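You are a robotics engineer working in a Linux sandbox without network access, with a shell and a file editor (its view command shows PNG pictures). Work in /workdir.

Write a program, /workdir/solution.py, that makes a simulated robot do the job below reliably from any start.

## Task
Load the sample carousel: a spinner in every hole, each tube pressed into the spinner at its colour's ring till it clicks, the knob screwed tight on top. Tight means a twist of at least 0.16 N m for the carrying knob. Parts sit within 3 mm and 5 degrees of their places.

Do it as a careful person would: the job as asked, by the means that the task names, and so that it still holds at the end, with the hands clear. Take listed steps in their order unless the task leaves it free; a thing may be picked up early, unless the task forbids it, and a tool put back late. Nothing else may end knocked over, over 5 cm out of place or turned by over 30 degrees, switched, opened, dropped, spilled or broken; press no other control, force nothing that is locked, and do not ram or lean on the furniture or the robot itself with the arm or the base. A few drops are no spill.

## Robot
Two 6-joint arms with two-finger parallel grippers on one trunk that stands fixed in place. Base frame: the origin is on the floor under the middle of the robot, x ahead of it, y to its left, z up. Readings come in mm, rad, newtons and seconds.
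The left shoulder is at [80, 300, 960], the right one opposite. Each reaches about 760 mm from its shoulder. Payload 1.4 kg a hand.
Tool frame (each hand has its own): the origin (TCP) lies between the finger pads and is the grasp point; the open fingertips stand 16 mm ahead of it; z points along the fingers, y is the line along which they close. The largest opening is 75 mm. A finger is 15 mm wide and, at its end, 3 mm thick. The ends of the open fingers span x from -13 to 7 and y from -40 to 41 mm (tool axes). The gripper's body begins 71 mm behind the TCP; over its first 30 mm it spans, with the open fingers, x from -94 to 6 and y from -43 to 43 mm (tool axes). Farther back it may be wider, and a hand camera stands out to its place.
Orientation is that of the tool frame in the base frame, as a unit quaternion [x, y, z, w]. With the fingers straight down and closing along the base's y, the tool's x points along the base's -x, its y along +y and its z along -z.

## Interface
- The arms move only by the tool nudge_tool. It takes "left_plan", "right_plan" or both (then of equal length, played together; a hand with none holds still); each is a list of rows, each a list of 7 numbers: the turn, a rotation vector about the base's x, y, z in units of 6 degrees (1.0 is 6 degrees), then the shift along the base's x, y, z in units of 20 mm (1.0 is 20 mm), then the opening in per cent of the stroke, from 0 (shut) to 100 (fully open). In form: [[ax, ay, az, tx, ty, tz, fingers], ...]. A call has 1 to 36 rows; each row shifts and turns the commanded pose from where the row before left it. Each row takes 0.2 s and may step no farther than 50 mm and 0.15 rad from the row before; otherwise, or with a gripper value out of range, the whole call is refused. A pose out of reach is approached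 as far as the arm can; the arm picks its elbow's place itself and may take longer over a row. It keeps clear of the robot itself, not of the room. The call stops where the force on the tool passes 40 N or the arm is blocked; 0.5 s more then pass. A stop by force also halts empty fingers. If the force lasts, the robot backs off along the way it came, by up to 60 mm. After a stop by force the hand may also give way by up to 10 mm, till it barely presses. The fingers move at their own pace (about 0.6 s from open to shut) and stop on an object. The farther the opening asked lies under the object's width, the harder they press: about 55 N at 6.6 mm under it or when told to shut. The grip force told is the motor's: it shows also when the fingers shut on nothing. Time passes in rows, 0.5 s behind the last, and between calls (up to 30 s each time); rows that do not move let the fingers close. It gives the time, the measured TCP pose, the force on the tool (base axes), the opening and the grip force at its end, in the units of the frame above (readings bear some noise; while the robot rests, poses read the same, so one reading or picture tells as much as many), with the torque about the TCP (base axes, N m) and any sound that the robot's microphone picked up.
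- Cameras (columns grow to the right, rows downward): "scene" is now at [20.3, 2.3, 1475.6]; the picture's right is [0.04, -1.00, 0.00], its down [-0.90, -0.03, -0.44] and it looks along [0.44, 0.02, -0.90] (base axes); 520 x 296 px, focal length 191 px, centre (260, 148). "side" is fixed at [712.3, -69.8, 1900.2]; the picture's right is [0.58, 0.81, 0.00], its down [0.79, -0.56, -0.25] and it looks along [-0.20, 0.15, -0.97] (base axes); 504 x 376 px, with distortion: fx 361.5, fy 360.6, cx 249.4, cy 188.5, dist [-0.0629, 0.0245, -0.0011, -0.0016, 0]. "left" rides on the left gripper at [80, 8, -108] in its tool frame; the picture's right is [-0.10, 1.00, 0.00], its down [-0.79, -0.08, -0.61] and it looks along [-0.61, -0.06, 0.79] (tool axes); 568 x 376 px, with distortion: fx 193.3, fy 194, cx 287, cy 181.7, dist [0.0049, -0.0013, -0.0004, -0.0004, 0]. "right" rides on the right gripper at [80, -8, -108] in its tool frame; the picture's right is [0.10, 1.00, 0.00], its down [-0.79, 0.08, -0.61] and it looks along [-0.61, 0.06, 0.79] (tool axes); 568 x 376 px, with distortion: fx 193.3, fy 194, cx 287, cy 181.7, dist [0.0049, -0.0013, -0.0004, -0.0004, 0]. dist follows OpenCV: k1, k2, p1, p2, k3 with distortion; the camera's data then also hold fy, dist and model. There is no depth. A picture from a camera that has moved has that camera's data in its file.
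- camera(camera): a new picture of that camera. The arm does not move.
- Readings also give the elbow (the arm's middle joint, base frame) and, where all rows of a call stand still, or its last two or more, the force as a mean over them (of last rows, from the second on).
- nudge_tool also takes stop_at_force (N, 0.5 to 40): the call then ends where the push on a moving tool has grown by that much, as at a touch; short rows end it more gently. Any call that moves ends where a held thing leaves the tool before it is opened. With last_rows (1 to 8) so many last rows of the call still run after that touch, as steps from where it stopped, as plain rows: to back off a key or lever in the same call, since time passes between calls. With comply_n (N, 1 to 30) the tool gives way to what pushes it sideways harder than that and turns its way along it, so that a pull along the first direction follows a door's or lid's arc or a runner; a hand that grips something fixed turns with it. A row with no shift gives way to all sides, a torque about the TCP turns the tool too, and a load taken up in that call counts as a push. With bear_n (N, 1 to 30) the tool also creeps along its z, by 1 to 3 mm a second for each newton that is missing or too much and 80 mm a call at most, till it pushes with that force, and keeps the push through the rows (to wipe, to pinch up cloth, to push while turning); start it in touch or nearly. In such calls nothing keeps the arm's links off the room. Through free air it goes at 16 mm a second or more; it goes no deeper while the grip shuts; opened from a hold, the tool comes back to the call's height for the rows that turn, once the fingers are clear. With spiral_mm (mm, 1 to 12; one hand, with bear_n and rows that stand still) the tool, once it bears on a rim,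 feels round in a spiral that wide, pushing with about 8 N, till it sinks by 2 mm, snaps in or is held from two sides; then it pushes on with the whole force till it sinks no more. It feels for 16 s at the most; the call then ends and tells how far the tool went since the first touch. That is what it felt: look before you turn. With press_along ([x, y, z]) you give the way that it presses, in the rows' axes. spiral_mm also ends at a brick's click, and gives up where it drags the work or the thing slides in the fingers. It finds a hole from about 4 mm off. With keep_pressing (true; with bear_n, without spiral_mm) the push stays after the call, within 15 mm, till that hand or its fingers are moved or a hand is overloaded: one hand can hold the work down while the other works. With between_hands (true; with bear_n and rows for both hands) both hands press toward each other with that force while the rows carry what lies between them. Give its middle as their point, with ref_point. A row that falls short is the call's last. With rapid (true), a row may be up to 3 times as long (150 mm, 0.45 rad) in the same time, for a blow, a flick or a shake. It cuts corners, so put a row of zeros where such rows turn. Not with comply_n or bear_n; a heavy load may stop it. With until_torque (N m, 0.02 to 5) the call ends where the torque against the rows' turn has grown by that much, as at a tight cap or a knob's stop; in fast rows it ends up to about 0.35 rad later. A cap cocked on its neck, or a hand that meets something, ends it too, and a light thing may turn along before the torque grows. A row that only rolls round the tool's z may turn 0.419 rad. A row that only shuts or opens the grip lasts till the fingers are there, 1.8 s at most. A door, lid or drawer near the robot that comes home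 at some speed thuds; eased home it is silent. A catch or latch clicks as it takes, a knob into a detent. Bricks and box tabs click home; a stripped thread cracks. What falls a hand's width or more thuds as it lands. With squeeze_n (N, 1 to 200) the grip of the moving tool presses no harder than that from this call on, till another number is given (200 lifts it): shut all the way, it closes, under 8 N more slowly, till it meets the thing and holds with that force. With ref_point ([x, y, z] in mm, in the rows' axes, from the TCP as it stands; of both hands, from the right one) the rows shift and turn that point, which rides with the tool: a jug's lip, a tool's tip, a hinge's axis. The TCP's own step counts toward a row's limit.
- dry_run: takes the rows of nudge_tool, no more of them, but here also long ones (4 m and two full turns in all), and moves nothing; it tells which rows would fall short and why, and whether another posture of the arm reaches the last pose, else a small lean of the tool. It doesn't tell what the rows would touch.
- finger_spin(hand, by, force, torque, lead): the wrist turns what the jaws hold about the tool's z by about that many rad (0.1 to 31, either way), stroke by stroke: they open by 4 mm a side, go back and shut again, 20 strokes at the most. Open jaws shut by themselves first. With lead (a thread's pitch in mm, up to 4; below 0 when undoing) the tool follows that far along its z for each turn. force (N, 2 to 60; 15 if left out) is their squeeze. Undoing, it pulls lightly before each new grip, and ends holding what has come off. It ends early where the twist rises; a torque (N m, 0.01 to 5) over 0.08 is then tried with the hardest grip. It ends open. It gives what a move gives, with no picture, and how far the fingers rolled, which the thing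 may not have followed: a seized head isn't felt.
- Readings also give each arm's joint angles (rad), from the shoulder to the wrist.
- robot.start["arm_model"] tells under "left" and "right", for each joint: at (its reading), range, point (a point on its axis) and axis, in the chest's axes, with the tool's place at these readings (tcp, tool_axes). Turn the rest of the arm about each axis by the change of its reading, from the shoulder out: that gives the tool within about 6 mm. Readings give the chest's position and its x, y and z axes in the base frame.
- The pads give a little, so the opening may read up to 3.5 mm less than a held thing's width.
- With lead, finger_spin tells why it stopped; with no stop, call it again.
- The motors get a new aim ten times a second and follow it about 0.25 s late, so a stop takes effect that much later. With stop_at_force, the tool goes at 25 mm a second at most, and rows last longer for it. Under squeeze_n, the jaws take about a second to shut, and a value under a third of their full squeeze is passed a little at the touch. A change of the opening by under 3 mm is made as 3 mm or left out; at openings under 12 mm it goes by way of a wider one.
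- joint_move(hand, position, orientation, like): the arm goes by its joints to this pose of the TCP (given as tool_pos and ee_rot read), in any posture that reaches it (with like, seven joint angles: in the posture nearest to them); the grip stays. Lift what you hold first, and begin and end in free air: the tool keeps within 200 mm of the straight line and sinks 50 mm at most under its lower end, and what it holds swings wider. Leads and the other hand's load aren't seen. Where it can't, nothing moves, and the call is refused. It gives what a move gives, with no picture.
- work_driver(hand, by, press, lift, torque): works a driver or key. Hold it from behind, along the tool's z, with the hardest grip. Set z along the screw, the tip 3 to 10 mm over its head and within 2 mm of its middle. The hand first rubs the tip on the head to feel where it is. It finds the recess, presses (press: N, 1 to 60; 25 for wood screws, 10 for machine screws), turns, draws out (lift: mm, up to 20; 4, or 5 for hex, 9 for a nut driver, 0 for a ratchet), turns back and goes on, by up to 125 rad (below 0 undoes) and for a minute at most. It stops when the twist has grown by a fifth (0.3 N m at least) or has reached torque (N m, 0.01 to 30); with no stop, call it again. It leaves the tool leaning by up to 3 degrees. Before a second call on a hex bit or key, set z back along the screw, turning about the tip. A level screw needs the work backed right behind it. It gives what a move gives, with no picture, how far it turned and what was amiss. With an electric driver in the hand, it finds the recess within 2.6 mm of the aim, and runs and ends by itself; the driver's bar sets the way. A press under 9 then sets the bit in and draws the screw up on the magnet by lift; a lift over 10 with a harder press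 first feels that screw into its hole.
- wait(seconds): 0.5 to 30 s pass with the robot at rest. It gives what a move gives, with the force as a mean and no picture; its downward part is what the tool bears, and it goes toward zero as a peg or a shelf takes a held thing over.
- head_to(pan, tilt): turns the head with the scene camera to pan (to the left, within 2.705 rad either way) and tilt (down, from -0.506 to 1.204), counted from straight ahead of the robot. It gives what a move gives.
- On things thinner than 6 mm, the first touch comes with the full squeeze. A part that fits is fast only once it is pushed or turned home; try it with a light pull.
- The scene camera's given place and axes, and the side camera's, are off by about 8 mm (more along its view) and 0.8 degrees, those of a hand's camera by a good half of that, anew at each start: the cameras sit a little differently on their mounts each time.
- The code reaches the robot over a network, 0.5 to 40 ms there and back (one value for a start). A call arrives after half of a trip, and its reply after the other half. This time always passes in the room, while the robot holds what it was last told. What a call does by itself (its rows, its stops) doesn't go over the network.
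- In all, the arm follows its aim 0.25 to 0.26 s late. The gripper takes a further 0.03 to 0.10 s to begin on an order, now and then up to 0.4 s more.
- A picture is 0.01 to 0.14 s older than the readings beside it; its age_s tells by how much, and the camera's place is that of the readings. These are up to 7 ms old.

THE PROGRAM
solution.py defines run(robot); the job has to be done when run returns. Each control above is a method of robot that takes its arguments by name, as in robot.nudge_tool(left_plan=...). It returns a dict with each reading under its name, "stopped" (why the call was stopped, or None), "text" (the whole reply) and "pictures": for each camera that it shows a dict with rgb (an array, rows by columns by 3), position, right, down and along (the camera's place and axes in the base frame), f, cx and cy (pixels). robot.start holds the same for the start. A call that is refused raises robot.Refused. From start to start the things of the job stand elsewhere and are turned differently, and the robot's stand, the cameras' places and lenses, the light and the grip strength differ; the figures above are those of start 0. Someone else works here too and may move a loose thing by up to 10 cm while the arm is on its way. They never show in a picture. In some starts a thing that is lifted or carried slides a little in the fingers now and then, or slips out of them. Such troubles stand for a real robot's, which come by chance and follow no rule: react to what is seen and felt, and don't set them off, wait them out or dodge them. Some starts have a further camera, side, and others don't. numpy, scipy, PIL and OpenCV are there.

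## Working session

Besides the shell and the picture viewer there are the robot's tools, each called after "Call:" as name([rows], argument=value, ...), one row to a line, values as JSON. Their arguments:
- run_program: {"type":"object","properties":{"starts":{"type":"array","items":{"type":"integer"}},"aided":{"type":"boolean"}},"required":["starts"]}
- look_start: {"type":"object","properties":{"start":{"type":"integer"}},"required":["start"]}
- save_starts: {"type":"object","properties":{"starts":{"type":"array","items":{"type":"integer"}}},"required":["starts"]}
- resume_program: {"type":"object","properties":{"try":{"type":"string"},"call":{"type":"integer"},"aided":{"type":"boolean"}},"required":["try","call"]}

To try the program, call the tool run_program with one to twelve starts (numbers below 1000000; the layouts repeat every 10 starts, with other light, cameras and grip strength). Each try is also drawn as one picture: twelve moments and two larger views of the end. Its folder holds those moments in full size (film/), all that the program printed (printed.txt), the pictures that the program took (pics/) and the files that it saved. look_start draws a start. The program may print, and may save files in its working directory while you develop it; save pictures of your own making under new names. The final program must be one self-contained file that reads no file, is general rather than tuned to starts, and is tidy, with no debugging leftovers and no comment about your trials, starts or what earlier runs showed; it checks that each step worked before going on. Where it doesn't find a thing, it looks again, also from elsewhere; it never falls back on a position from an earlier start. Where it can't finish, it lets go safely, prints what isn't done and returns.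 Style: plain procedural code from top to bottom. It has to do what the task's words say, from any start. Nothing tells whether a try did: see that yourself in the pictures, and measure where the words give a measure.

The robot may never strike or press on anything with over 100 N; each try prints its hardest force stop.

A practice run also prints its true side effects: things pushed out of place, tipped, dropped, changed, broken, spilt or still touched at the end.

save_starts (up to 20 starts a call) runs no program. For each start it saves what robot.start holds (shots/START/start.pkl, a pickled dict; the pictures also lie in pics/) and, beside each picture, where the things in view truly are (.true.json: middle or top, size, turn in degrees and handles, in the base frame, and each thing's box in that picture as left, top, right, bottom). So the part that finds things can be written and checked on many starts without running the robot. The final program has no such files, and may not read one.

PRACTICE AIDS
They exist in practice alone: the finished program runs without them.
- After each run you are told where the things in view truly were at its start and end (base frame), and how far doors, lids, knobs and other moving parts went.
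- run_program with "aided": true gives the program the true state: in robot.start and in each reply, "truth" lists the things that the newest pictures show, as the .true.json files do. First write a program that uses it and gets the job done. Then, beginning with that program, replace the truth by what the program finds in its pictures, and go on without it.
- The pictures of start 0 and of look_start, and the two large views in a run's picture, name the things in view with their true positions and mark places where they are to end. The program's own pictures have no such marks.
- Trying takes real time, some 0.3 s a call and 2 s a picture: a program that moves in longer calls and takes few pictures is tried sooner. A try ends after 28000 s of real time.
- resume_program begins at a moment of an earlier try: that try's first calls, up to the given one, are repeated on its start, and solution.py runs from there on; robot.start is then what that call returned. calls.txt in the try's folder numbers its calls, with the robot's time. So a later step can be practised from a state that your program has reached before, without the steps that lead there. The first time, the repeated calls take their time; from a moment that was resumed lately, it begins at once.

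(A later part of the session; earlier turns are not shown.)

Call:
run_program(starts=[121,122,123,124,125,126,127,128,129,130,131,136])

```text
start 121: the program ran to its end; ended at 2224 s after 1110 calls; force stops 0; side effects: none; picture: runs/038_start121/film.png
truly, at the start (base frame, mm): sample carousel middle [629.0, 33.0, 839.0], turned -89.0 degrees; carousel spinner middle [531.0, 201.0, 783.0], turned 10.0 degrees; carousel spinner middle [522.0, 250.0, 783.0], turned 35.0 degrees; carousel spinner middle [513.0, 299.0, 783.0], turned 60.0 degrees; carousel spinner middle [505.0, 348.0, 783.0], turned 85.0 degrees; carousel spinner middle [584.0, 210.0, 783.0], turned 110.0 degrees; carousel spinner middle [576.0, 259.0, 783.0], turned 135.0 degrees; carousel spinner middle [567.0, 309.0, 783.0], turned 160.0 degrees; carousel spinner middle [558.0, 358.0, 783.0], turned -175.0 degrees; red-capped tube middle [508.0, -263.0, 836.0], turned 7.0 degrees; blue-capped tube middle [447.0, -221.0, 836.0], turned 7.0 degrees; yellow-capped tube middle [494.0, -165.0, 836.0], turned 7.0 degrees; green-capped tube middle [461.0, -322.0, 836.0], turned 8.0 degrees; white-capped tube middle [441.0, -171.0, 836.0], turned 7.0 degrees; purple-capped tube middle [502.0, -214.0, 836.0], turned 7.0 degrees; orange-capped tube middle [453.0, -272.0, 836.0], turned 18.0 degrees
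truly, at the end (base frame, mm): sample carousel middle [623.0, 33.0, 839.0], turned -96.0 degrees; carousel spinner middle [643.0, -36.0, 861.0], turned -1.0 degrees; carousel spinner middle [658.0, 96.0, 861.0], turned -1.0 degrees; carousel spinner middle [686.0, -1.0, 861.0], turned 23.0 degrees; carousel spinner middle [692.0, 53.0, 861.0], turned 20.0 degrees; carousel spinner middle [553.0, 12.0, 861.0], turned 78.0 degrees; carousel spinner middle [560.0, 67.0, 861.0], turned 90.0 degrees; carousel spinner middle [588.0, -30.0, 861.0], turned 124.0 degrees; carousel spinner middle [602.0, 102.0, 861.0], turned 147.0 degrees; red-capped tube middle [560.0, 67.0, 847.0], turned 35.0 degrees; blue-capped tube middle [602.0, 102.0, 847.0], turned 2.0 degrees; yellow-capped tube middle [658.0, 96.0, 847.0], turned 35.0 degrees; white-capped tube middle [686.0, -1.0, 847.0], turned 19.0 degrees; purple-capped tube middle [643.0, -36.0, 847.0], turned 85.0 degrees; orange-capped tube middle [588.0, -30.0, 847.0], turned 33.0 degrees; black-capped tube middle [553.0, 12.0, 847.0], turned 30.0 degrees
The carousel is loaded and its knob is tight.

start 122: the program ran to its end; ended at 2108 s after 1041 calls; force stops 0; side effects: none; picture: runs/038_start122/film.png
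truly, at the start (base frame, mm): sample carousel middle [611.0, 26.0, 839.0], turned -87.0 degrees; carousel spinner middle [449.0, 211.0, 783.0], turned 22.0 degrees; carousel spinner middle [431.0, 257.0, 783.0], turned 47.0 degrees; carousel spinner middle [412.0, 304.0, 783.0], turned 72.0 degrees; carousel spinner middle [393.0, 350.0, 783.0], turned 97.0 degrees; carousel spinner middle [499.0, 231.0, 783.0], turned 122.0 degrees; carousel spinner middle [481.0, 278.0, 783.0], turned 147.0 degrees; carousel spinner middle [462.0, 324.0, 783.0], turned 172.0 degrees; carousel spinner middle [443.0, 370.0, 783.0], turned -163.0 degrees; red-capped tube middle [527.0, -250.0, 836.0], turned 7.0 degrees; blue-capped tube middle [470.0, -207.0, 836.0], turned 7.0 degrees; yellow-capped tube middle [517.0, -151.0, 836.0], turned 7.0 degrees; green-capped tube middle [480.0, -306.0, 836.0], turned 7.0 degrees; white-capped tube middle [463.0, -158.0, 836.0], turned 7.0 degrees; purple-capped tube middle [521.0, -200.0, 836.0], turned 7.0 degrees; orange-capped tube middle [474.0, -257.0, 836.0], turned 7.0 degrees
truly, at the end (base frame, mm): sample carousel middle [602.0, 27.0, 839.0], turned -98.0 degrees; carousel spinner middle [664.0, -10.0, 861.0], turned -11.0 degrees; carousel spinner middle [672.0, 44.0, 861.0], turned -42.0 degrees; carousel spinner middle [565.0, -35.0, 861.0], turned 17.0 degrees; carousel spinner middle [639.0, 88.0, 861.0], turned 43.0 degrees; carousel spinner middle [620.0, -43.0, 861.0], turned 62.0 degrees; carousel spinner middle [540.0, 63.0, 861.0], turned 97.0 degrees; carousel spinner middle [532.0, 9.0, 861.0], turned 110.0 degrees; carousel spinner middle [584.0, 96.0, 861.0], turned 144.0 degrees; red-capped tube middle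 [540.0, 63.0, 847.0], turned 17.0 degrees; blue-capped tube middle [584.0, 96.0, 847.0], turned 16.0 degrees; yellow-capped tube middle [639.0, 88.0, 847.0], turned 15.0 degrees; green-capped tube middle [672.0, 44.0, 847.0], turned -25.0 degrees; white-capped tube middle [664.0, -10.0, 847.0], turned 76.0 degrees; purple-capped tube middle [620.0, -43.0, 847.0], turned 15.0 degrees; orange-capped tube middle [565.0, -35.0, 847.0], turned 17.0 degrees
The carousel is loaded and its knob is tight.

start 123: the program ran to its end; ended at 2265 s after 1108 calls; force stops 0; side effects: none; picture: runs/038_start123/film.png
truly, at the start (base frame, mm): sample carousel middle [571.0, 79.0, 839.0], turned -95.0 degrees; carousel spinner middle [393.0, 276.0, 783.0], turned -39.0 degrees; carousel spinner middle [424.0, 315.0, 783.0], turned -14.0 degrees; carousel spinner middle [456.0, 354.0, 783.0], turned 11.0 degrees; carousel spinner middle [487.0, 393.0, 783.0], turned 36.0 degrees; carousel spinner middle [435.0, 243.0, 783.0], turned 61.0 degrees; carousel spinner middle [466.0, 282.0, 783.0], turned 86.0 degrees; carousel spinner middle [498.0, 320.0, 783.0], turned 111.0 degrees; carousel spinner middle [529.0, 359.0, 783.0], turned 136.0 degrees; red-capped tube middle [517.0, -217.0, 836.0], turned -7.0 degrees; blue-capped tube middle [471.0, -162.0, 836.0], turned -7.0 degrees; yellow-capped tube middle [531.0, -118.0, 836.0], turned -7.0 degrees; green-capped tube middle [458.0, -260.0, 836.0], turned -7.0 degrees; white-capped tube middle [477.0, -112.0, 836.0], turned -7.0 degrees; purple-capped tube middle [523.0, -167.0, 836.0], turned -7.0 degrees; orange-capped tube middle [463.0, -211.0, 836.0], turned -7.0 degrees
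truly, at the end (base frame, mm): sample carousel middle [565.0, 76.0, 839.0], turned -98.0 degrees; carousel spinner middle [635.0, 94.0, 861.0], turned -63.0 degrees; carousel spinner middle [627.0, 40.0, 861.0], turned -47.0 degrees; carousel spinner middle [582.0, 7.0, 861.0], turned 4.0 degrees; carousel spinner middle [528.0, 14.0, 861.0], turned -12.0 degrees; carousel spinner middle [602.0, 138.0, 861.0], turned 27.0 degrees; carousel spinner middle [547.0, 146.0, 861.0], turned 49.0 degrees; carousel spinner middle [503.0, 113.0, 861.0], turned 87.0 degrees; carousel spinner middle [495.0, 59.0, 861.0], turned 99.0 degrees; red-capped tube middle [503.0, 113.0, 847.0], turned 21.0 degrees; blue-capped tube middle [547.0, 146.0, 847.0], turned 10.0 degrees; yellow-capped tube middle [602.0, 138.0, 847.0], turned 17.0 degrees; green-capped tube middle [635.0, 94.0, 847.0], turned -31.0 degrees; white-capped tube middle [627.0, 40.0, 847.0], turned 28.0 degrees; purple-capped tube middle [582.0, 7.0, 847.0], turned 46.0 degrees; orange-capped tube middle [528.0, 14.0, 847.0], turned 12.0 degrees
The carousel is loaded and its knob is tight.

start 124: the program ran to its end; ended at 2200 s after 1092 calls; force stops 0; side effects: none; picture: runs/038_start124/film.png
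truly, at the start (base frame, mm): sample carousel middle [616.0, 48.0, 839.0], turned -93.0 degrees; carousel spinner middle [511.0, 241.0, 783.0], turned 21.0 degrees; carousel spinner middle [493.0, 288.0, 783.0], turned 46.0 degrees; carousel spinner middle [475.0, 334.0, 783.0], turned 71.0 degrees; carousel spinner middle [457.0, 381.0, 783.0], turned 96.0 degrees; carousel spinner middle [561.0, 260.0, 783.0], turned 121.0 degrees; carousel spinner middle [543.0, 307.0, 783.0], turned 146.0 degrees; carousel spinner middle [526.0, 354.0, 783.0], turned 171.0 degrees; carousel spinner middle [508.0, 400.0, 783.0], turned -164.0 degrees; red-capped tube middle [521.0, -285.0, 836.0], turned 3.0 degrees; blue-capped tube middle [466.0, -238.0, 836.0], turned 3.0 degrees; yellow-capped tube middle [517.0, -185.0, 836.0], turned 3.0 degrees; green-capped tube middle [469.0, -338.0, 836.0], turned 3.0 degrees; white-capped tube middle [463.0, -188.0, 836.0], turned 3.0 degrees; purple-capped tube middle [517.0, -235.0, 836.0], turned 3.0 degrees; orange-capped tube middle [466.0, -288.0, 836.0], turned 3.0 degrees
truly, at the end (base frame, mm): sample carousel middle [614.0, 48.0, 839.0], turned -94.0 degrees; carousel spinner middle [679.0, 16.0, 861.0], turned 4.0 degrees; carousel spinner middle [636.0, -20.0, 861.0], turned 44.0 degrees; carousel spinner middle [647.0, 112.0, 861.0], turned 29.0 degrees; carousel spinner middle [683.0, 71.0, 861.0], turned 40.0 degrees; carousel spinner middle [546.0, 25.0, 861.0], turned 92.0 degrees; carousel spinner middle [550.0, 80.0, 861.0], turned 116.0 degrees; carousel spinner middle [582.0, -16.0, 861.0], turned 120.0 degrees; carousel spinner middle [592.0, 116.0, 861.0], turned 155.0 degrees; red-capped tube middle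 [550.0, 80.0, 847.0], turned 35.0 degrees; blue-capped tube middle [592.0, 116.0, 847.0], turned 30.0 degrees; yellow-capped tube middle [647.0, 112.0, 847.0], turned 27.0 degrees; green-capped tube middle [683.0, 71.0, 847.0], turned 18.0 degrees; white-capped tube middle [679.0, 16.0, 847.0], turned 61.0 degrees; purple-capped tube middle [636.0, -20.0, 847.0], turned 82.0 degrees; orange-capped tube middle [582.0, -16.0, 847.0], turned 28.0 degrees
The carousel is loaded and its knob is tight.

start 125: the simulator could not run this start; take another

start 126: the program ran to its end; ended at 2080 s after 1060 calls; force stops 0; side effects: none; picture: runs/038_start126/film.png
truly, at the start (base frame, mm): sample carousel middle [628.0, 22.0, 839.0], turned -87.0 degrees; carousel spinner middle [481.0, 241.0, 783.0], turned 19.0 degrees; carousel spinner middle [464.0, 288.0, 783.0], turned 44.0 degrees; carousel spinner middle [448.0, 335.0, 783.0], turned 69.0 degrees; carousel spinner middle [431.0, 382.0, 783.0], turned 94.0 degrees; carousel spinner middle [532.0, 258.0, 783.0], turned 119.0 degrees; carousel spinner middle [515.0, 306.0, 783.0], turned 144.0 degrees; carousel spinner middle [499.0, 353.0, 783.0], turned 169.0 degrees; carousel spinner middle [482.0, 400.0, 783.0], turned -166.0 degrees; red-capped tube middle [546.0, -256.0, 836.0], turned -6.0 degrees; blue-capped tube middle [499.0, -202.0, 836.0], turned -6.0 degrees; yellow-capped tube middle [557.0, -158.0, 836.0], turned -6.0 degrees; green-capped tube middle [487.0, -301.0, 836.0], turned -6.0 degrees; white-capped tube middle [504.0, -152.0, 836.0], turned -6.0 degrees; purple-capped tube middle [550.0, -207.0, 836.0], turned -6.0 degrees; orange-capped tube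 middle [492.0, -251.0, 836.0], turned -6.0 degrees
truly, at the end (base frame, mm): sample carousel middle [579.0, 67.0, 839.0], turned -84.0 degrees; carousel spinner middle [648.0, 47.0, 861.0], turned 5.0 degrees; carousel spinner middle [599.0, 136.0, 861.0], turned 27.0 degrees; carousel spinner middle [613.0, 4.0, 861.0], turned -3.0 degrees; carousel spinner middle [642.0, 101.0, 861.0], turned 23.0 degrees; carousel spinner middle [510.0, 87.0, 861.0], turned 93.0 degrees; carousel spinner middle [515.0, 32.0, 861.0], turned 98.0 degrees; carousel spinner middle [545.0, 130.0, 861.0], turned 129.0 degrees; carousel spinner middle [558.0, -2.0, 861.0], turned 151.0 degrees; red-capped tube middle [510.0, 87.0, 847.0], turned 24.0 degrees; blue-capped tube middle [545.0, 130.0, 847.0], turned 19.0 degrees; yellow-capped tube middle [599.0, 136.0, 847.0], turned 15.0 degrees; green-capped tube middle [642.0, 101.0, 847.0], turned -25.0 degrees; white-capped tube middle [648.0, 47.0, 847.0], turned 33.0 degrees; purple-capped tube middle [613.0, 4.0, 847.0], turned 26.0 degrees; orange-capped tube middle [558.0, -2.0, 847.0], turned 13.0 degrees
The carousel is loaded and its knob is tight.

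start 127: the program ran to its end; ended at 2296 s after 1162 calls; force stops 0; side effects: none; picture: runs/038_start127/film.png
truly, at the start (base frame, mm): sample carousel middle [589.0, 31.0, 839.0], turned -87.0 degrees; carousel spinner middle [425.0, 229.0, 783.0], turned -7.0 degrees; carousel spinner middle [431.0, 279.0, 783.0], turned 18.0 degrees; carousel spinner middle [437.0, 329.0, 783.0], turned 43.0 degrees; carousel spinner middle [443.0, 378.0, 783.0], turned 68.0 degrees; carousel spinner middle [479.0, 223.0, 783.0], turned 93.0 degrees; carousel spinner middle [485.0, 272.0, 783.0], turned 118.0 degrees; carousel spinner middle [491.0, 322.0, 783.0], turned 143.0 degrees; carousel spinner middle [497.0, 372.0, 783.0], turned 168.0 degrees; red-capped tube middle [518.0, -262.0, 836.0], turned 35.0 degrees; blue-capped tube middle [447.0, -251.0, 836.0], turned 35.0 degrees; yellow-capped tube middle [462.0, -179.0, 836.0], turned 35.0 degrees; green-capped tube middle [502.0, -334.0, 836.0], turned 35.0 degrees; white-capped tube middle [418.0, -210.0, 836.0], turned 35.0 degrees; purple-capped tube middle [489.0, -221.0, 836.0], turned 35.0 degrees; orange-capped tube middle [474.0, -293.0, 836.0], turned 35.0 degrees
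truly, at the end (base frame, mm): sample carousel middle [583.0, 29.0, 839.0], turned -93.0 degrees; carousel spinner middle [651.0, 54.0, 861.0], turned -63.0 degrees; carousel spinner middle [649.0, -1.0, 861.0], turned 10.0 degrees; carousel spinner middle [614.0, 94.0, 861.0], turned 25.0 degrees; carousel spinner middle [559.0, 97.0, 861.0], turned 27.0 degrees; carousel spinner middle [607.0, -38.0, 861.0], turned 65.0 degrees; carousel spinner middle [553.0, -35.0, 861.0], turned 92.0 degrees; carousel spinner middle [518.0, 60.0, 861.0], turned 111.0 degrees; carousel spinner middle [515.0, 4.0, 861.0], turned 127.0 degrees; red-capped tube middle [518.0, 60.0, 847.0], turned 62.0 degrees; blue-capped tube middle [559.0, 97.0, 847.0], turned 64.0 degrees; yellow-capped tube middle [614.0, 94.0, 847.0], turned 52.0 degrees; green-capped tube middle [651.0, 54.0, 847.0], turned 40.0 degrees; white-capped tube middle [649.0, -1.0, 847.0], turned 41.0 degrees; purple-capped tube middle [607.0, -38.0, 847.0], turned 92.0 degrees; orange-capped tube middle [553.0, -35.0, 847.0], turned 58.0 degrees
The carousel is loaded and its knob is tight.

start 128: the program ran to its end; ended at 2102 s after 1035 calls; force stops 0; side effects: none; picture: runs/038_start128/film.png
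truly, at the start (base frame, mm): sample carousel middle [584.0, 59.0, 839.0], turned -90.0 degrees; carousel spinner middle [472.0, 210.0, 783.0], turned 11.0 degrees; carousel spinner middle [463.0, 259.0, 783.0], turned 36.0 degrees; carousel spinner middle [454.0, 308.0, 783.0], turned 61.0 degrees; carousel spinner middle [444.0, 357.0, 783.0], turned 86.0 degrees; carousel spinner middle [525.0, 220.0, 783.0], turned 111.0 degrees; carousel spinner middle [516.0, 269.0, 783.0], turned 136.0 degrees; carousel spinner middle [507.0, 318.0, 783.0], turned 161.0 degrees; carousel spinner middle [498.0, 367.0, 783.0], turned -174.0 degrees; red-capped tube middle [477.0, -226.0, 836.0], turned 32.0 degrees; blue-capped tube middle [407.0, -212.0, 836.0], turned 32.0 degrees; yellow-capped tube middle [427.0, -141.0, 836.0], turned 32.0 degrees; green-capped tube middle [458.0, -297.0, 836.0], turned 32.0 degrees; white-capped tube middle [381.0, -169.0, 836.0], turned 32.0 degrees; purple-capped tube middle [451.0, -184.0, 836.0], turned 32.0 degrees; orange-capped tube middle [431.0, -255.0, 836.0], turned 32.0 degrees
truly, at the end (base frame, mm): sample carousel middle [581.0, 58.0, 839.0], turned -92.0 degrees; carousel spinner middle [607.0, -9.0, 861.0], turned 25.0 degrees; carousel spinner middle [611.0, 124.0, 861.0], turned 6.0 degrees; carousel spinner middle [647.0, 29.0, 861.0], turned 27.0 degrees; carousel spinner middle [514.0, 33.0, 861.0], turned 87.0 degrees; carousel spinner middle [516.0, 88.0, 861.0], turned 97.0 degrees; carousel spinner middle [552.0, -7.0, 861.0], turned 128.0 degrees; carousel spinner middle [556.0, 125.0, 861.0], turned 155.0 degrees; red-capped tube middle [516.0, 88.0, 847.0], turned 61.0 degrees; blue-capped tube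 middle [556.0, 125.0, 847.0], turned 77.0 degrees; yellow-capped tube middle [611.0, 124.0, 847.0], turned 57.0 degrees; green-capped tube middle [649.0, 84.0, 847.0], turned 78.0 degrees; white-capped tube middle [647.0, 29.0, 847.0], turned 101.0 degrees; purple-capped tube middle [607.0, -9.0, 847.0], turned 96.0 degrees; orange-capped tube middle [552.0, -7.0, 847.0], turned 48.0 degrees; black-capped tube middle [514.0, 33.0, 847.0], turned 61.0 degrees
The carousel is loaded and its knob is tight.

start 129: the program ran to its end; ended at 2052 s after 995 calls; force stops 0; side effects: none; picture: runs/038_start129/film.png
truly, at the start (base frame, mm): sample carousel middle [364.0, 433.0, 839.0], turned -48.0 degrees; carousel spinner middle [216.0, 563.0, 783.0], turned 31.0 degrees; carousel spinner middle [190.0, 606.0, 783.0], turned 56.0 degrees; carousel spinner middle [164.0, 649.0, 783.0], turned 81.0 degrees; carousel spinner middle [138.0, 692.0, 783.0], turned 106.0 degrees; carousel spinner middle [262.0, 591.0, 783.0], turned 131.0 degrees; carousel spinner middle [236.0, 634.0, 783.0], turned 156.0 degrees; carousel spinner middle [211.0, 677.0, 783.0], turned -179.0 degrees; carousel spinner middle [185.0, 720.0, 783.0], turned -154.0 degrees; red-capped tube middle [496.0, 159.0, 836.0], turned 22.0 degrees; blue-capped tube middle [429.0, 184.0, 836.0], turned 22.0 degrees; yellow-capped tube middle [460.0, 251.0, 836.0], turned 22.0 degrees; green-capped tube middle [465.0, 92.0, 836.0], turned 22.0 degrees; white-capped tube middle [410.0, 231.0, 836.0], turned 22.0 degrees; purple-capped tube middle [477.0, 205.0, 836.0], turned 22.0 degrees; orange-capped tube middle [446.0, 138.0, 836.0], turned 22.0 degrees
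truly, at the end (base frame, mm): sample carousel middle [362.0, 435.0, 839.0], turned -50.0 degrees; carousel spinner middle [395.0, 498.0, 861.0], turned 39.0 degrees; carousel spinner middle [430.0, 456.0, 861.0], turned -3.0 degrees; carousel spinner middle [425.0, 402.0, 861.0], turned -7.0 degrees; carousel spinner middle [384.0, 367.0, 861.0], turned 37.0 degrees; carousel spinner middle [340.0, 503.0, 861.0], turned 117.0 degrees; carousel spinner middle [298.0, 468.0, 861.0], turned 109.0 degrees; carousel spinner middle [293.0, 413.0, 861.0], turned 123.0 degrees; carousel spinner middle [329.0, 371.0, 861.0], turned 145.0 degrees; red-capped tube middle [293.0, 413.0, 847.0], turned 63.0 degrees; blue-capped tube middle [298.0, 468.0, 847.0], turned 73.0 degrees; yellow-capped tube middle [340.0, 503.0, 847.0], turned 59.0 degrees; green-capped tube middle [395.0, 498.0, 847.0], turned 98.0 degrees; white-capped tube middle [430.0, 456.0, 847.0], turned 52.0 degrees; purple-capped tube middle [425.0, 402.0, 847.0], turned 35.0 degrees; orange-capped tube middle [384.0, 367.0, 847.0], turned 57.0 degrees
The carousel is loaded and its knob is tight.

start 130: the program ran to its end; ended at 2321 s after 1139 calls; force stops 0; side effects: none; picture: runs/038_start130/film.png
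truly, at the start (base frame, mm): sample carousel middle [583.0, 21.0, 839.0], turned -91.0 degrees; carousel spinner middle [498.0, 190.0, 783.0], turned 16.0 degrees; carousel spinner middle [484.0, 238.0, 783.0], turned 41.0 degrees; carousel spinner middle [470.0, 286.0, 783.0], turned 66.0 degrees; carousel spinner middle [457.0, 334.0, 783.0], turned 91.0 degrees; carousel spinner middle [549.0, 204.0, 783.0], turned 116.0 degrees; carousel spinner middle [536.0, 252.0, 783.0], turned 141.0 degrees; carousel spinner middle [522.0, 300.0, 783.0], turned 166.0 degrees; carousel spinner middle [509.0, 349.0, 783.0], turned -169.0 degrees; red-capped tube middle [479.0, -233.0, 836.0], turned 17.0 degrees; blue-capped tube middle [414.0, -200.0, 836.0], turned 17.0 degrees; yellow-capped tube middle [451.0, -137.0, 836.0], turned 17.0 degrees; green-capped tube middle [441.0, -296.0, 836.0], turned 17.0 degrees; white-capped tube middle [400.0, -153.0, 836.0], turned 17.0 degrees; purple-capped tube middle [464.0, -185.0, 836.0], turned 17.0 degrees; orange-capped tube middle [427.0, -248.0, 836.0], turned 17.0 degrees
truly, at the end (base frame, mm): sample carousel middle [631.0, -76.0, 839.0], turned -98.0 degrees; carousel spinner middle [692.0, -114.0, 861.0], turned -11.0 degrees; carousel spinner middle [648.0, -147.0, 861.0], turned -20.0 degrees; carousel spinner middle [594.0, -139.0, 861.0], turned 40.0 degrees; carousel spinner middle [668.0, -15.0, 861.0], turned 42.0 degrees; carousel spinner middle [700.0, -59.0, 861.0], turned 67.0 degrees; carousel spinner middle [569.0, -40.0, 861.0], turned 101.0 degrees; carousel spinner middle [561.0, -94.0, 861.0], turned 106.0 degrees; carousel spinner middle [614.0, -7.0, 861.0], turned 139.0 degrees; red-capped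 tube middle [569.0, -40.0, 847.0], turned 25.0 degrees; blue-capped tube middle [614.0, -7.0, 847.0], turned 14.0 degrees; yellow-capped tube middle [668.0, -15.0, 847.0], turned 29.0 degrees; green-capped tube middle [700.0, -59.0, 847.0], turned 15.0 degrees; white-capped tube middle [692.0, -114.0, 847.0], turned 64.0 degrees; purple-capped tube middle [648.0, -147.0, 847.0], turned 7.0 degrees; orange-capped tube middle [594.0, -139.0, 847.0], turned 19.0 degrees
The carousel is loaded and its knob is tight.

start 131: the program ran to its end; ended at 2115 s after 1062 calls; force stops 0; side effects: none; picture: runs/038_start131/film.png
truly, at the start (base frame, mm): sample carousel middle [629.0, 33.0, 839.0], turned -89.0 degrees; carousel spinner middle [531.0, 201.0, 783.0], turned 10.0 degrees; carousel spinner middle [522.0, 250.0, 783.0], turned 35.0 degrees; carousel spinner middle [513.0, 299.0, 783.0], turned 60.0 degrees; carousel spinner middle [505.0, 348.0, 783.0], turned 85.0 degrees; carousel spinner middle [584.0, 210.0, 783.0], turned 110.0 degrees; carousel spinner middle [576.0, 259.0, 783.0], turned 135.0 degrees; carousel spinner middle [567.0, 309.0, 783.0], turned 160.0 degrees; carousel spinner middle [558.0, 358.0, 783.0], turned -175.0 degrees; red-capped tube middle [508.0, -263.0, 836.0], turned 7.0 degrees; blue-capped tube middle [448.0, -220.0, 836.0], turned 7.0 degrees; yellow-capped tube middle [496.0, -165.0, 836.0], turned 7.0 degrees; green-capped tube middle [462.0, -319.0, 836.0], turned 8.0 degrees; white-capped tube middle [441.0, -171.0, 836.0], turned 7.0 degrees; purple-capped tube middle [503.0, -214.0, 836.0], turned 7.0 degrees; orange-capped tube middle [454.0, -273.0, 836.0], turned 17.0 degrees
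truly, at the end (base frame, mm): sample carousel middle [625.0, 32.0, 839.0], turned -92.0 degrees; carousel spinner middle [651.0, -35.0, 861.0], turned 5.0 degrees; carousel spinner middle [655.0, 97.0, 861.0], turned 8.0 degrees; carousel spinner middle [691.0, 3.0, 861.0], turned 29.0 degrees; carousel spinner middle [693.0, 58.0, 861.0], turned 29.0 degrees; carousel spinner middle [558.0, 6.0, 861.0], turned 85.0 degrees; carousel spinner middle [560.0, 61.0, 861.0], turned 96.0 degrees; carousel spinner middle [596.0, -34.0, 861.0], turned 124.0 degrees; carousel spinner middle [600.0, 99.0, 861.0], turned 157.0 degrees; red-capped tube middle [560.0, 61.0, 847.0], turned 35.0 degrees; blue-capped tube middle [600.0, 99.0, 847.0], turned -1.0 degrees; yellow-capped tube middle [655.0, 97.0, 847.0], turned 31.0 degrees; white-capped tube middle [691.0, 3.0, 847.0], turned 9.0 degrees; purple-capped tube middle [651.0, -35.0, 847.0], turned 87.0 degrees; orange-capped tube middle [596.0, -34.0, 847.0], turned 37.0 degrees; black-capped tube middle [558.0, 6.0, 847.0], turned 37.0 degrees
The carousel is loaded and its knob is tight.

start 136: the program ran to its end; ended at 2103 s after 1067 calls; force stops 0; side effects: none; picture: runs/038_start136/film.png
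truly, at the start (base frame, mm): sample carousel middle [628.0, 22.0, 839.0], turned -87.0 degrees; carousel spinner middle [481.0, 241.0, 783.0], turned 19.0 degrees; carousel spinner middle [464.0, 288.0, 783.0], turned 44.0 degrees; carousel spinner middle [448.0, 335.0, 783.0], turned 69.0 degrees; carousel spinner middle [431.0, 382.0, 783.0], turned 94.0 degrees; carousel spinner middle [532.0, 258.0, 783.0], turned 119.0 degrees; carousel spinner middle [515.0, 306.0, 783.0], turned 144.0 degrees; carousel spinner middle [499.0, 353.0, 783.0], turned 169.0 degrees; carousel spinner middle [482.0, 400.0, 783.0], turned -166.0 degrees; red-capped tube middle [546.0, -256.0, 836.0], turned -6.0 degrees; blue-capped tube middle [499.0, -202.0, 836.0], turned -6.0 degrees; yellow-capped tube middle [557.0, -158.0, 836.0], turned -6.0 degrees; green-capped tube middle [487.0, -301.0, 836.0], turned -6.0 degrees; white-capped tube middle [504.0, -152.0, 836.0], turned -6.0 degrees; purple-capped tube middle [550.0, -207.0, 836.0], turned -6.0 degrees; orange-capped tube middle [492.0, -251.0, 836.0], turned -6.0 degrees
truly, at the end (base frame, mm): sample carousel middle [616.0, 20.0, 839.0], turned -110.0 degrees; carousel spinner middle [670.0, -29.0, 861.0], turned -24.0 degrees; carousel spinner middle [689.0, 23.0, 861.0], turned -43.0 degrees; carousel spinner middle [568.0, -34.0, 861.0], turned 14.0 degrees; carousel spinner middle [665.0, 73.0, 861.0], turned 34.0 degrees; carousel spinner middle [619.0, -53.0, 861.0], turned 52.0 degrees; carousel spinner middle [564.0, 68.0, 861.0], turned 95.0 degrees; carousel spinner middle [545.0, 16.0, 861.0], turned 101.0 degrees; carousel spinner middle [614.0, 91.0, 861.0], turned 140.0 degrees; red-capped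 tube middle [564.0, 68.0, 847.0], turned -1.0 degrees; blue-capped tube middle [614.0, 91.0, 847.0], turned -4.0 degrees; yellow-capped tube middle [665.0, 73.0, 847.0], turned -3.0 degrees; green-capped tube middle [689.0, 23.0, 847.0], turned -52.0 degrees; white-capped tube middle [670.0, -29.0, 847.0], turned 37.0 degrees; purple-capped tube middle [619.0, -53.0, 847.0], turned 5.0 degrees; orange-capped tube middle [568.0, -34.0, 847.0], turned -10.0 degrees
The carousel is loaded and its knob is tight.
```

```bash
cd /workdir && cmp solution.py solution_final_v1.py && echo "solution.py is the file that ran"; ls runs/038_start136 runs/038_start136/film; ls runs/038_start136/pics | tail -4; tail -45 runs/038_start136/calls.txt | cut -c1-170; for d in runs/038_*; do echo $d $(grep -c -i snap $d/calls.txt) $(grep -c -i "thud\|crack\|leant\|blocked" $d/calls.txt); done
```

```text
solution.py is the file that ran
runs/038_start136:
calls.txt
film
film.png
pics
printed.txt
solution.py

runs/038_start136/film:
00_0s.png
01_48s.png
02_109s.png
03_191s.png
04_300s.png
05_463s.png
06_756s.png
07_935s.png
08_1155s.png
09_1430s.png
10_1760s.png
11_2103s.png
994_left.json
994_left.png
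998_right.json
998_right.png
1023 2019.0 s nudge_tool
1024 2019.0 s camera
1025 2021.5 s nudge_tool
1026 2021.5 s camera
1027 2022.6 s nudge_tool
1028 2024.2 s nudge_tool
1029 2028.3 s nudge_tool
1030 2028.3 s camera
1031 2028.7 s camera
1032 2031.2 s nudge_tool
1033 2033.3 s nudge_tool
1034 2033.3 s camera
1035 2034.6 s nudge_tool
1036 2036.6 s nudge_tool
1037 2037.3 s joint_move
1038 2039.4 s nudge_tool
1039 2039.5 s camera
1040 2039.8 s camera
1041 2043.0 s nudge_tool
1042 2043.1 s camera
1043 2048.1 s camera
1044 2055.5 s nudge_tool
1045 2059.8 s nudge_tool
1046 2062.0 s nudge_tool
1047 2067.8 s nudge_tool
1048 2067.8 s camera
1049 2069.7 s nudge_tool
1050 2074.1 s nudge_tool
1051 2074.1 s camera
1052 2074.5 s camera
1053 2074.9 s camera
1054 2077.7 s nudge_tool
1055 2079.5 s nudge_tool
1056 2081.2 s nudge_tool
1057 2083.4 s nudge_tool
1058 2085.5 s nudge_tool
1059 2085.5 s camera
1060 2086.8 s nudge_tool
1061 2088.3 s nudge_tool
1062 2090.7 s nudge_tool
1063 2090.8 s camera
1064 2091.1 s camera
1065 2095.8 s nudge_tool
1066 2096.5 s joint_move
1067 2103.4 s nudge_tool
runs/038_start121 0 0
runs/038_start122 0 0
runs/038_start123 0 0
runs/038_start124 0 0
runs/038_start126 0 0
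runs/038_start127 0 0
runs/038_start128 0 0
runs/038_start129 0 0
runs/038_start130 0 0
runs/038_start131 0 0
runs/038_start136 0 0
```

View /workdir/runs/038_start136/film.png

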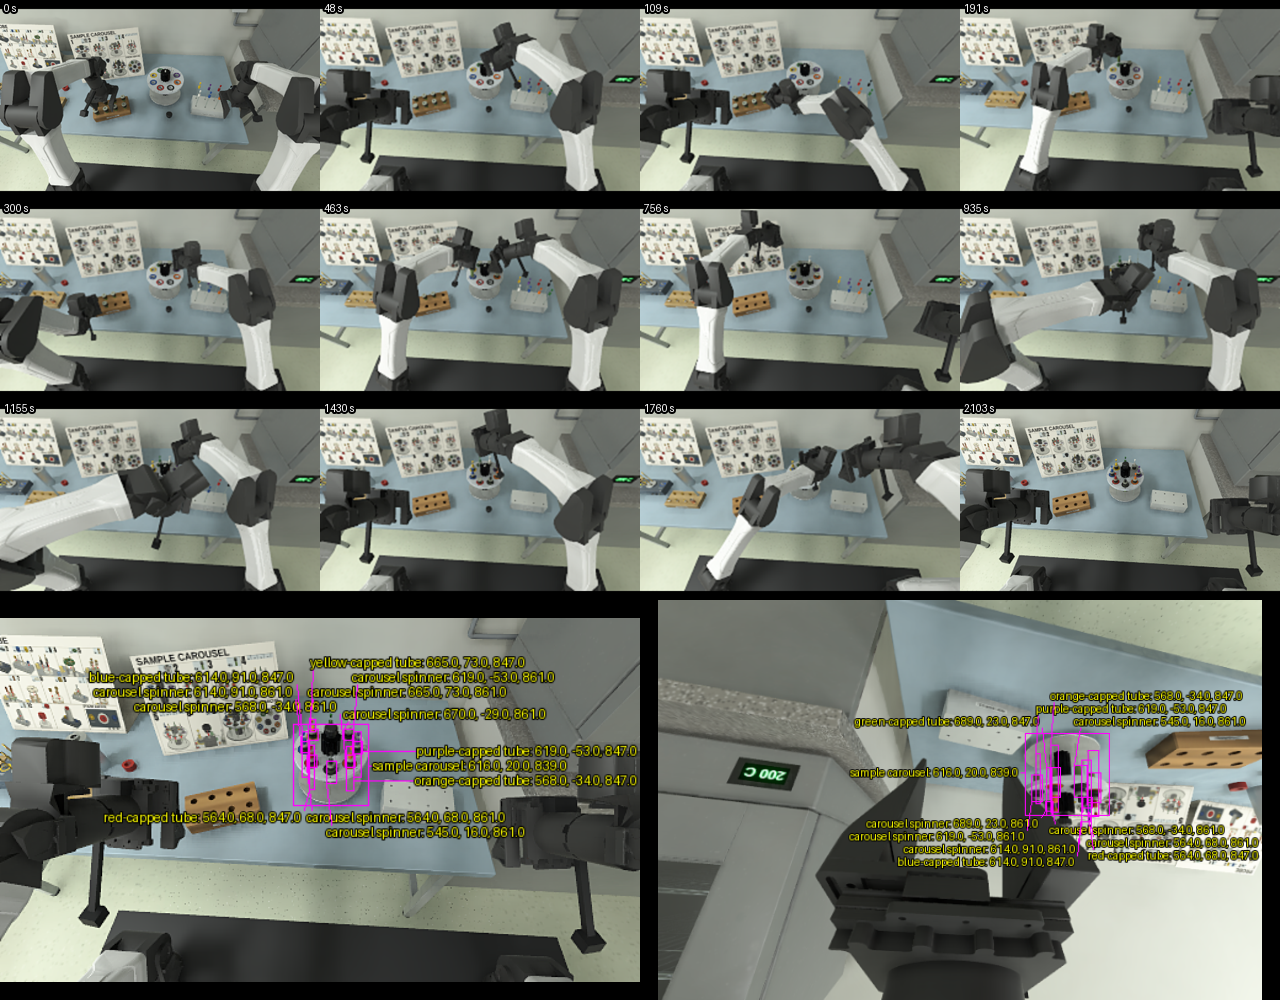

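```bash
cd /workdir; cmp solution.py solution_final_v1.py && echo same; ls runs | grep 038; ls runs/038_start136; ls runs/038_start136/film; ls runs/038_start136/pics | wc -l; cat runs/038_start136/printed.txt | tail -5
```

```text
same
038_start121
038_start122
038_start123
038_start124
038_start126
038_start127
038_start128
038_start129
038_start130
038_start131
038_start136
calls.txt
film
film.png
pics
printed.txt
solution.py
00_0s.png
01_48s.png
02_109s.png
03_191s.png
04_300s.png
05_463s.png
06_756s.png
07_935s.png
08_1155s.png
09_1430s.png
10_1760s.png
11_2103s.png
824
The carousel is loaded and its knob is tight.
```

```bash
cd /workdir; grep -n "^def " solution.py | awk -F'[ (]' '{printf "%s%s ", $1, $2}' | sed 's/:def/:/g' | fold -w 200
```

```text
43:cylinder 113:turn 119:turn_between 124:nearest_rotation 129:length_of 133:unit 137:wrap 141:bearing 145:level 149:combinations 153:tool_axes 159:spins 164:shifts 174:read_arm 188:forward 200:invers
e 220:arm_nodes 228:room_of 251:new_state 280:reset 288:loosen 293:way_at 298:take_readings 314:true_tool 330:joints_for 341:pose 375:seat_part 381:point_on 386:yaw_of 390:kind_of 394:root_of 401:bodi
es 406:carried_by 411:other 415:copy_of 423:lens_of 433:hand_lens 448:project 461:in_picture 465:sample 473:box_corners 478:faces_of 487:moved_faces 492:draw_scene 522:cast 558:line_points 564:outline
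 618:finger_outline 636:joined 644:linearise 657:best_shift 671:find_edges 689:body_maps 696:solve_edges 714:fit_picture 755:band_evidence 766:fit_glass 819:hand_balls 833:arm_balls 841:arm_gap 855:tr
unk_of 862:obstacles 879:outside 885:clearance 907:effort 912:between 916:route 957:spaced 965:send 993:retake_command 1006:lag_at 1012:commands_along 1023:follow 1048:line 1060:glide 1064:rise 1071:t
ravel 1088:set_fingers 1105:put 1114:plane_grid 1119:likeness 1146:features 1154:correlation 1168:search 1182:balanced 1189:photograph 1194:shown 1200:absent 1205:look 1227:expect 1236:viewpoints 1251
:clearest 1271:take_view 1294:nearest_yaw 1300:adopt 1321:recognise 1341:top_points 1350:inspect 1359:in_sight 1365:seen_from_around 1379:nearer_hand 1383:folded 1392:fold 1398:fold_both 1404:make_roo
m 1410:go_first 1419:turn_head 1430:ranked 1438:overview 1456:confirm 1474:collar_misfit 1485:rack_tube 1489:sort_tubes 1502:lift_hands 1510:survey 1556:sort_of 1560:grip_of 1564:place_on 1569:bench_p
lace 1573:place_for 1581:place_of 1589:settle 1593:spinner_at 1600:mouth_of 1604:stances 1610:repeats 1616:strain 1628:unsteadiness 1634:lies 1638:grip_point 1643:tilt_in_hand 1649:take_costs 1660:pla
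n_transfer 1695:best_transfer 1714:hold 1724:holds 1728:check_grip 1733:reach_round 1745:come_near 1762:take 1788:upright_at 1796:pose_over 1801:landing 1817:steer 1832:watch 1844:line_up 1872:cross_c
heck 1883:foot_in 1892:enter 1912:set_in 1936:let_sink 1948:check_seat 1962:plan_press 1985:push_aim 1994:press 2029:widest_stroke 2049:stroke_postures 2055:carousel_turn 2063:twist 2085:knob_height 2
089:tight 2094:start_knob 2112:oversee 2120:screw_down 2158:tighten_knob 2178:agreement 2189:likely_rests 2210:lying_axes 2216:lay 2226:best_rest 2245:find_fallen 2267:on_bench 2276:take_anyhow 2286:f
ree_spot 2306:lay_down 2321:find_again 2331:find_lost 2344:free_hand 2357:resting_places 2367:put_back 2381:recover 2409:persist 2424:load 2431:load_spinner 2437:load_tube 2444:steps_of 2454:run 
```

```bash
cd /workdir; sed -n 2025,2177p solution.py
```

```text
# they allow for the joints' friction.
TIGHT_TWIST, FIRM_TWIST = 0.3, 0.4


def widest_stroke(s, hand, tilts, heights):
    """The tilt, and the first and last bearing, of a hand's longest steady clockwise turn at heights over the post."""
    things = obstacles(s, hand, ["knob"])
    balls = hand_balls(s, hand, GRIPS["knob"].opening, False)
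    post = point_on(s, "carousel", POST_Z)
    bearings = bearing(post - s.arms[hand].points[0]) + np.arange(66, -67, -3) * DEG
    strokes = []
    for tilt in tilts:
        rot = tool_axes(bearings, np.full(len(bearings), tilt))
        free = sum(strain(s, hand, post + height * UP, rot, balls, things) for height in heights) < 1.3
        unsteady = unsteadiness(s, hand, post + heights[0] * UP, rot)
        for usable in (free, free & (unsteady < 0.1)):
            for a, b in np.diff(np.r_[0, usable, 0]).nonzero()[0].reshape(-1, 2) - [0, 1]:
                if b > a + 5:
                    cost = 0.6 * tilt + 0.5 * unsteady[a:b + 1].max() + repeats(s, hand, "stroke", rot[a])
                    strokes.append(SimpleNamespace(hand=hand, tilt=tilt, first=bearings[a], last=bearings[b],
                                                   merit=bearings[a] - bearings[b] - cost))
    return max(strokes, key=lambda stroke: stroke.merit, default=None)


def stroke_postures(s, stroke, height, bearings):
    bearings = np.linspace(*bearings, int(abs(bearings[1] - bearings[0]) / (8 * DEG)) + 2)
    return joints_for(s, stroke.hand, point_on(s, "carousel", POST_Z + height),
                      tool_axes(bearings, np.full(len(bearings), stroke.tilt)))


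def carousel_turn(s, watcher):
    """How far the carousel has turned clockwise, by the camera of a hand that stands still."""
    before = yaw_of(s, "carousel")
    loosen(s, "carousel", [2.5, 2.5, 0.05])
    look(s, watcher)
    return before - yaw_of(s, "carousel")


def twist(s, hand, angle, pieces=1):
    """Turn the knob clockwise, piece by piece, till it resists, and let go; tells the last twist.

    A knob that takes the carousel along with it is as firm as it can be turned, whatever twist is read.
    """
    arm, stud = s.arms[hand], point_on(s, "carousel", STUD_Z)
    tcp, rot = true_tool(s, hand)[:2]
    shares = np.linspace(0, 1, pieces * (int(angle / pieces / (7 * DEG)) + 1) + 1)[1:]
    turns, dragged = turn(np.outer(-shares * angle, UP)), 0
    for path in np.split(joints_for(s, hand, stud + turns @ (tcp - stud) - np.outer(shares, UP), turns @ rot), pieces):
        follow(s, hand, path[:max(np.cumprod(room_of(arm, path) > -0.05).sum(), 1)], free=False, ease=0, learn=False)
        torque = s.now[hand + "_wrist_torque"][2]
        dragged += carousel_turn(s, other(hand))
        if dragged > 2.5 * DEG:
            torque = max(torque, FIRM_TWIST)
        if torque > TIGHT_TWIST:
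            break
    send(s, hand, [arm.q + lag_at(arm, arm.q).mean(0)] * 2)
    set_fingers(s, hand, GRIPS["knob"].opening)
    return torque


def knob_height(s):
    return (point_on(s, "knob") - point_on(s, "carousel", POST_Z))[2]


def tight(s):
    """Whether the knob has resisted in three grips running, or in two if one of them found it firm."""
    return len(s.twists) >= (2 if max(s.twists, default=0) >= FIRM_TWIST else 3)


def start_knob(s):
    """Set the knob on the stud and give it a first turn."""
    if s.parts["knob"].on != "carousel":
        plan = best_transfer(s, ["knob"], None)
        stroke = widest_stroke(s, plan.hand, [plan.tilt], (25, 66))
        sweep = 15 * DEG
        if stroke:
            sweep = 0.75 ** (1 + sum(what == "put" for (_, what), _ in s.tried)) * (stroke.first - stroke.last)
            plan.put = tool_axes(stroke.last + sweep, plan.tilt)
            plan.later = stroke_postures(s, stroke, 32, (stroke.last + sweep, stroke.last))
        take(s, plan)
        set_in(s, plan)
        seat_part(s, "knob", "carousel", [0, 0, STUD_Z - 2.5], [0.3, 0.3, 1.5, 0.01, 0.01])
        twist(s, plan.hand, sweep)
        rise(s, plan.hand, 25)
    check_seat(s, "knob")


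def oversee(s, watcher, busy):
    """Set a hand's camera where it sees the whole carousel, clear of the other arm's busy postures."""
    sights = top_points(s, "carousel")
    take_view(s, watcher, sights.mean(0), sights, [320, 380, 450, 550], [28, 18, 38, 48],
              busy=[*busy, s.arms[other(watcher)].q], ignore=carried_by(s, "carousel"))
    expect(s, watcher, "carousel")


def screw_down(s, stroke):
    """Turn the knob stroke by stroke, till it is tight.

    Till it is nearly down, the grip is so light that it would slip rather than force the thread. It
    is hardest after a twist that was not firm, as the fingers may have slipped.
    """
    hand, grip, first = stroke.hand, GRIPS["knob"], tool_axes(stroke.first, stroke.tilt)
    height = lambda: knob_height(s) + grip.height
    sweep, postures = stroke.first - stroke.last, stroke_postures(s, stroke, height(), (stroke.first, stroke.last))
    s.tried.append(((hand, "stroke"), first))
    fold(s, other(hand), busy=postures)
    come_near(s, hand, "knob", 52, 0, first, grip.opening)
    oversee(s, other(hand), postures)
    for count in range(int(9 * 2 * np.pi / sweep)):
        loosen(s, "knob", [0.05, 0.05, 0.5, 0.001, 0.001])
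        look(s, other(hand))
        expect(s, hand, "knob")
        for _ in range(3):
            centre = point_on(s, "carousel", POST_Z + height())
            if length_of(centre - true_tool(s, hand)[0]) > 3.5:
                glide(s, hand, centre, first, step=8)
        if length_of(centre - true_tool(s, hand)[0]) > 8:
            raise Setback("the fingers did not get round the knob")
        nearly_down = knob_height(s) < 2.5 or count * sweep > 5 * 2 * np.pi
        squeeze = 40 if 0 < max(s.twists, default=0) < FIRM_TWIST else 26
        set_fingers(s, hand, 0, squeeze if nearly_down else 12)
        check_grip(s, hand, "knob")
        torque = twist(s, hand, sweep, int(sweep / (18 * DEG)) if nearly_down else 1)
        s.twists = [*s.twists, torque] if torque > TIGHT_TWIST and nearly_down else []
        if tight(s):
            return rise(s, hand, 30)
        if s.arms[hand].calls > 8:
            retake_command(s, hand)
        gone = wrap(stroke.first - bearing(true_tool(s, hand)[1][:, 2]))
        follow(s, hand, stroke_postures(s, stroke, height(), (stroke.first - gone, stroke.first))[1:])
    raise Setback("the knob did not come tight")


def tighten_knob(s):
    """Screw the knob tight, and make sure that it then sits on the post."""
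    if not tight(s):
        strokes = [widest_stroke(s, hand, TILTS[::2], (20, 50)) for hand in HANDS]
        if not any(strokes):
            raise Setback("no hand can turn the knob")
        screw_down(s, max(filter(None, strokes), key=lambda stroke: stroke.merit))
    loosen(s, "knob", [0.05, 0.05, 0.5, 0.001, 0.001])
    check_seat(s, "knob")
    if knob_height(s) > 2.5:
        raise Setback("the knob sticks before it is down")


# ---------------------------------------------------------------- a part that has fallen

# For each sort of part: the height on it that is sought first, how high that lies over the surface
# when the part is on its side, and how steeply its axis then rises.
RESTS = {"spinner": (26, 10.3, 4.5 * DEG), "tube": (151, 5.7, 1.3 * DEG), "knob": (22, 18.5, 24 * DEG)}
```

```bash
cd /workdir; ls runs/038_start136/pics | grep png | tail -40 | tr '\n' ' '; echo; tail -70 runs/038_start136/calls.txt | tr '\n' ';' | cut -c1-3000
```

```text
881_right.png 882_left.png 887_right.png 891_right.png 892_left.png 895_right.png 900_right.png 901_left.png 905_right.png 909_right.png 910_left.png 914_right.png 920_right.png 921_left.png 926_right.png 930_right.png 931_left.png 934_right.png 939_right.png 940_left.png 943_right.png 947_right.png 948_left.png 952_right.png 957_right.png 958_left.png 961_right.png 965_right.png 966_left.png 970_right.png 975_right.png 976_left.png 980_right.png 982_right.png 984_right.png 986_right.png 988_right.png 993_right.png 994_left.png 998_right.png 
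998 1984.6 s nudge_tool;999 1984.6 s camera;1000 1985.0 s camera;1001 1988.0 s nudge_tool;1002 1990.1 s nudge_tool;1003 1990.1 s camera;1004 1992.6 s nudge_tool;1005 1992.6 s camera;1006 1995.3 s nudge_tool;1007 1995.3 s camera;1008 1997.7 s nudge_tool;1009 1997.8 s camera;1010 2000.2 s nudge_tool;1011 2000.3 s camera;1012 2001.6 s nudge_tool;1013 2003.1 s nudge_tool;1014 2003.8 s joint_move;1015 2008.3 s nudge_tool;1016 2008.4 s camera;1017 2008.7 s camera;1018 2011.6 s nudge_tool;1019 2013.8 s nudge_tool;1020 2013.8 s camera;1021 2016.3 s nudge_tool;1022 2016.3 s camera;1023 2019.0 s nudge_tool;1024 2019.0 s camera;1025 2021.5 s nudge_tool;1026 2021.5 s camera;1027 2022.6 s nudge_tool;1028 2024.2 s nudge_tool;1029 2028.3 s nudge_tool;1030 2028.3 s camera;1031 2028.7 s camera;1032 2031.2 s nudge_tool;1033 2033.3 s nudge_tool;1034 2033.3 s camera;1035 2034.6 s nudge_tool;1036 2036.6 s nudge_tool;1037 2037.3 s joint_move;1038 2039.4 s nudge_tool;1039 2039.5 s camera;1040 2039.8 s camera;1041 2043.0 s nudge_tool;1042 2043.1 s camera;1043 2048.1 s camera;1044 2055.5 s nudge_tool;1045 2059.8 s nudge_tool;1046 2062.0 s nudge_tool;1047 2067.8 s nudge_tool;1048 2067.8 s camera;1049 2069.7 s nudge_tool;1050 2074.1 s nudge_tool;1051 2074.1 s camera;1052 2074.5 s camera;1053 2074.9 s camera;1054 2077.7 s nudge_tool;1055 2079.5 s nudge_tool;1056 2081.2 s nudge_tool;1057 2083.4 s nudge_tool;1058 2085.5 s nudge_tool;1059 2085.5 s camera;1060 2086.8 s nudge_tool;1061 2088.3 s nudge_tool;1062 2090.7 s nudge_tool;1063 2090.8 s camera;1064 2091.1 s camera;1065 2095.8 s nudge_tool;1066 2096.5 s joint_move;1067 2103.4 s nudge_tool;
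```

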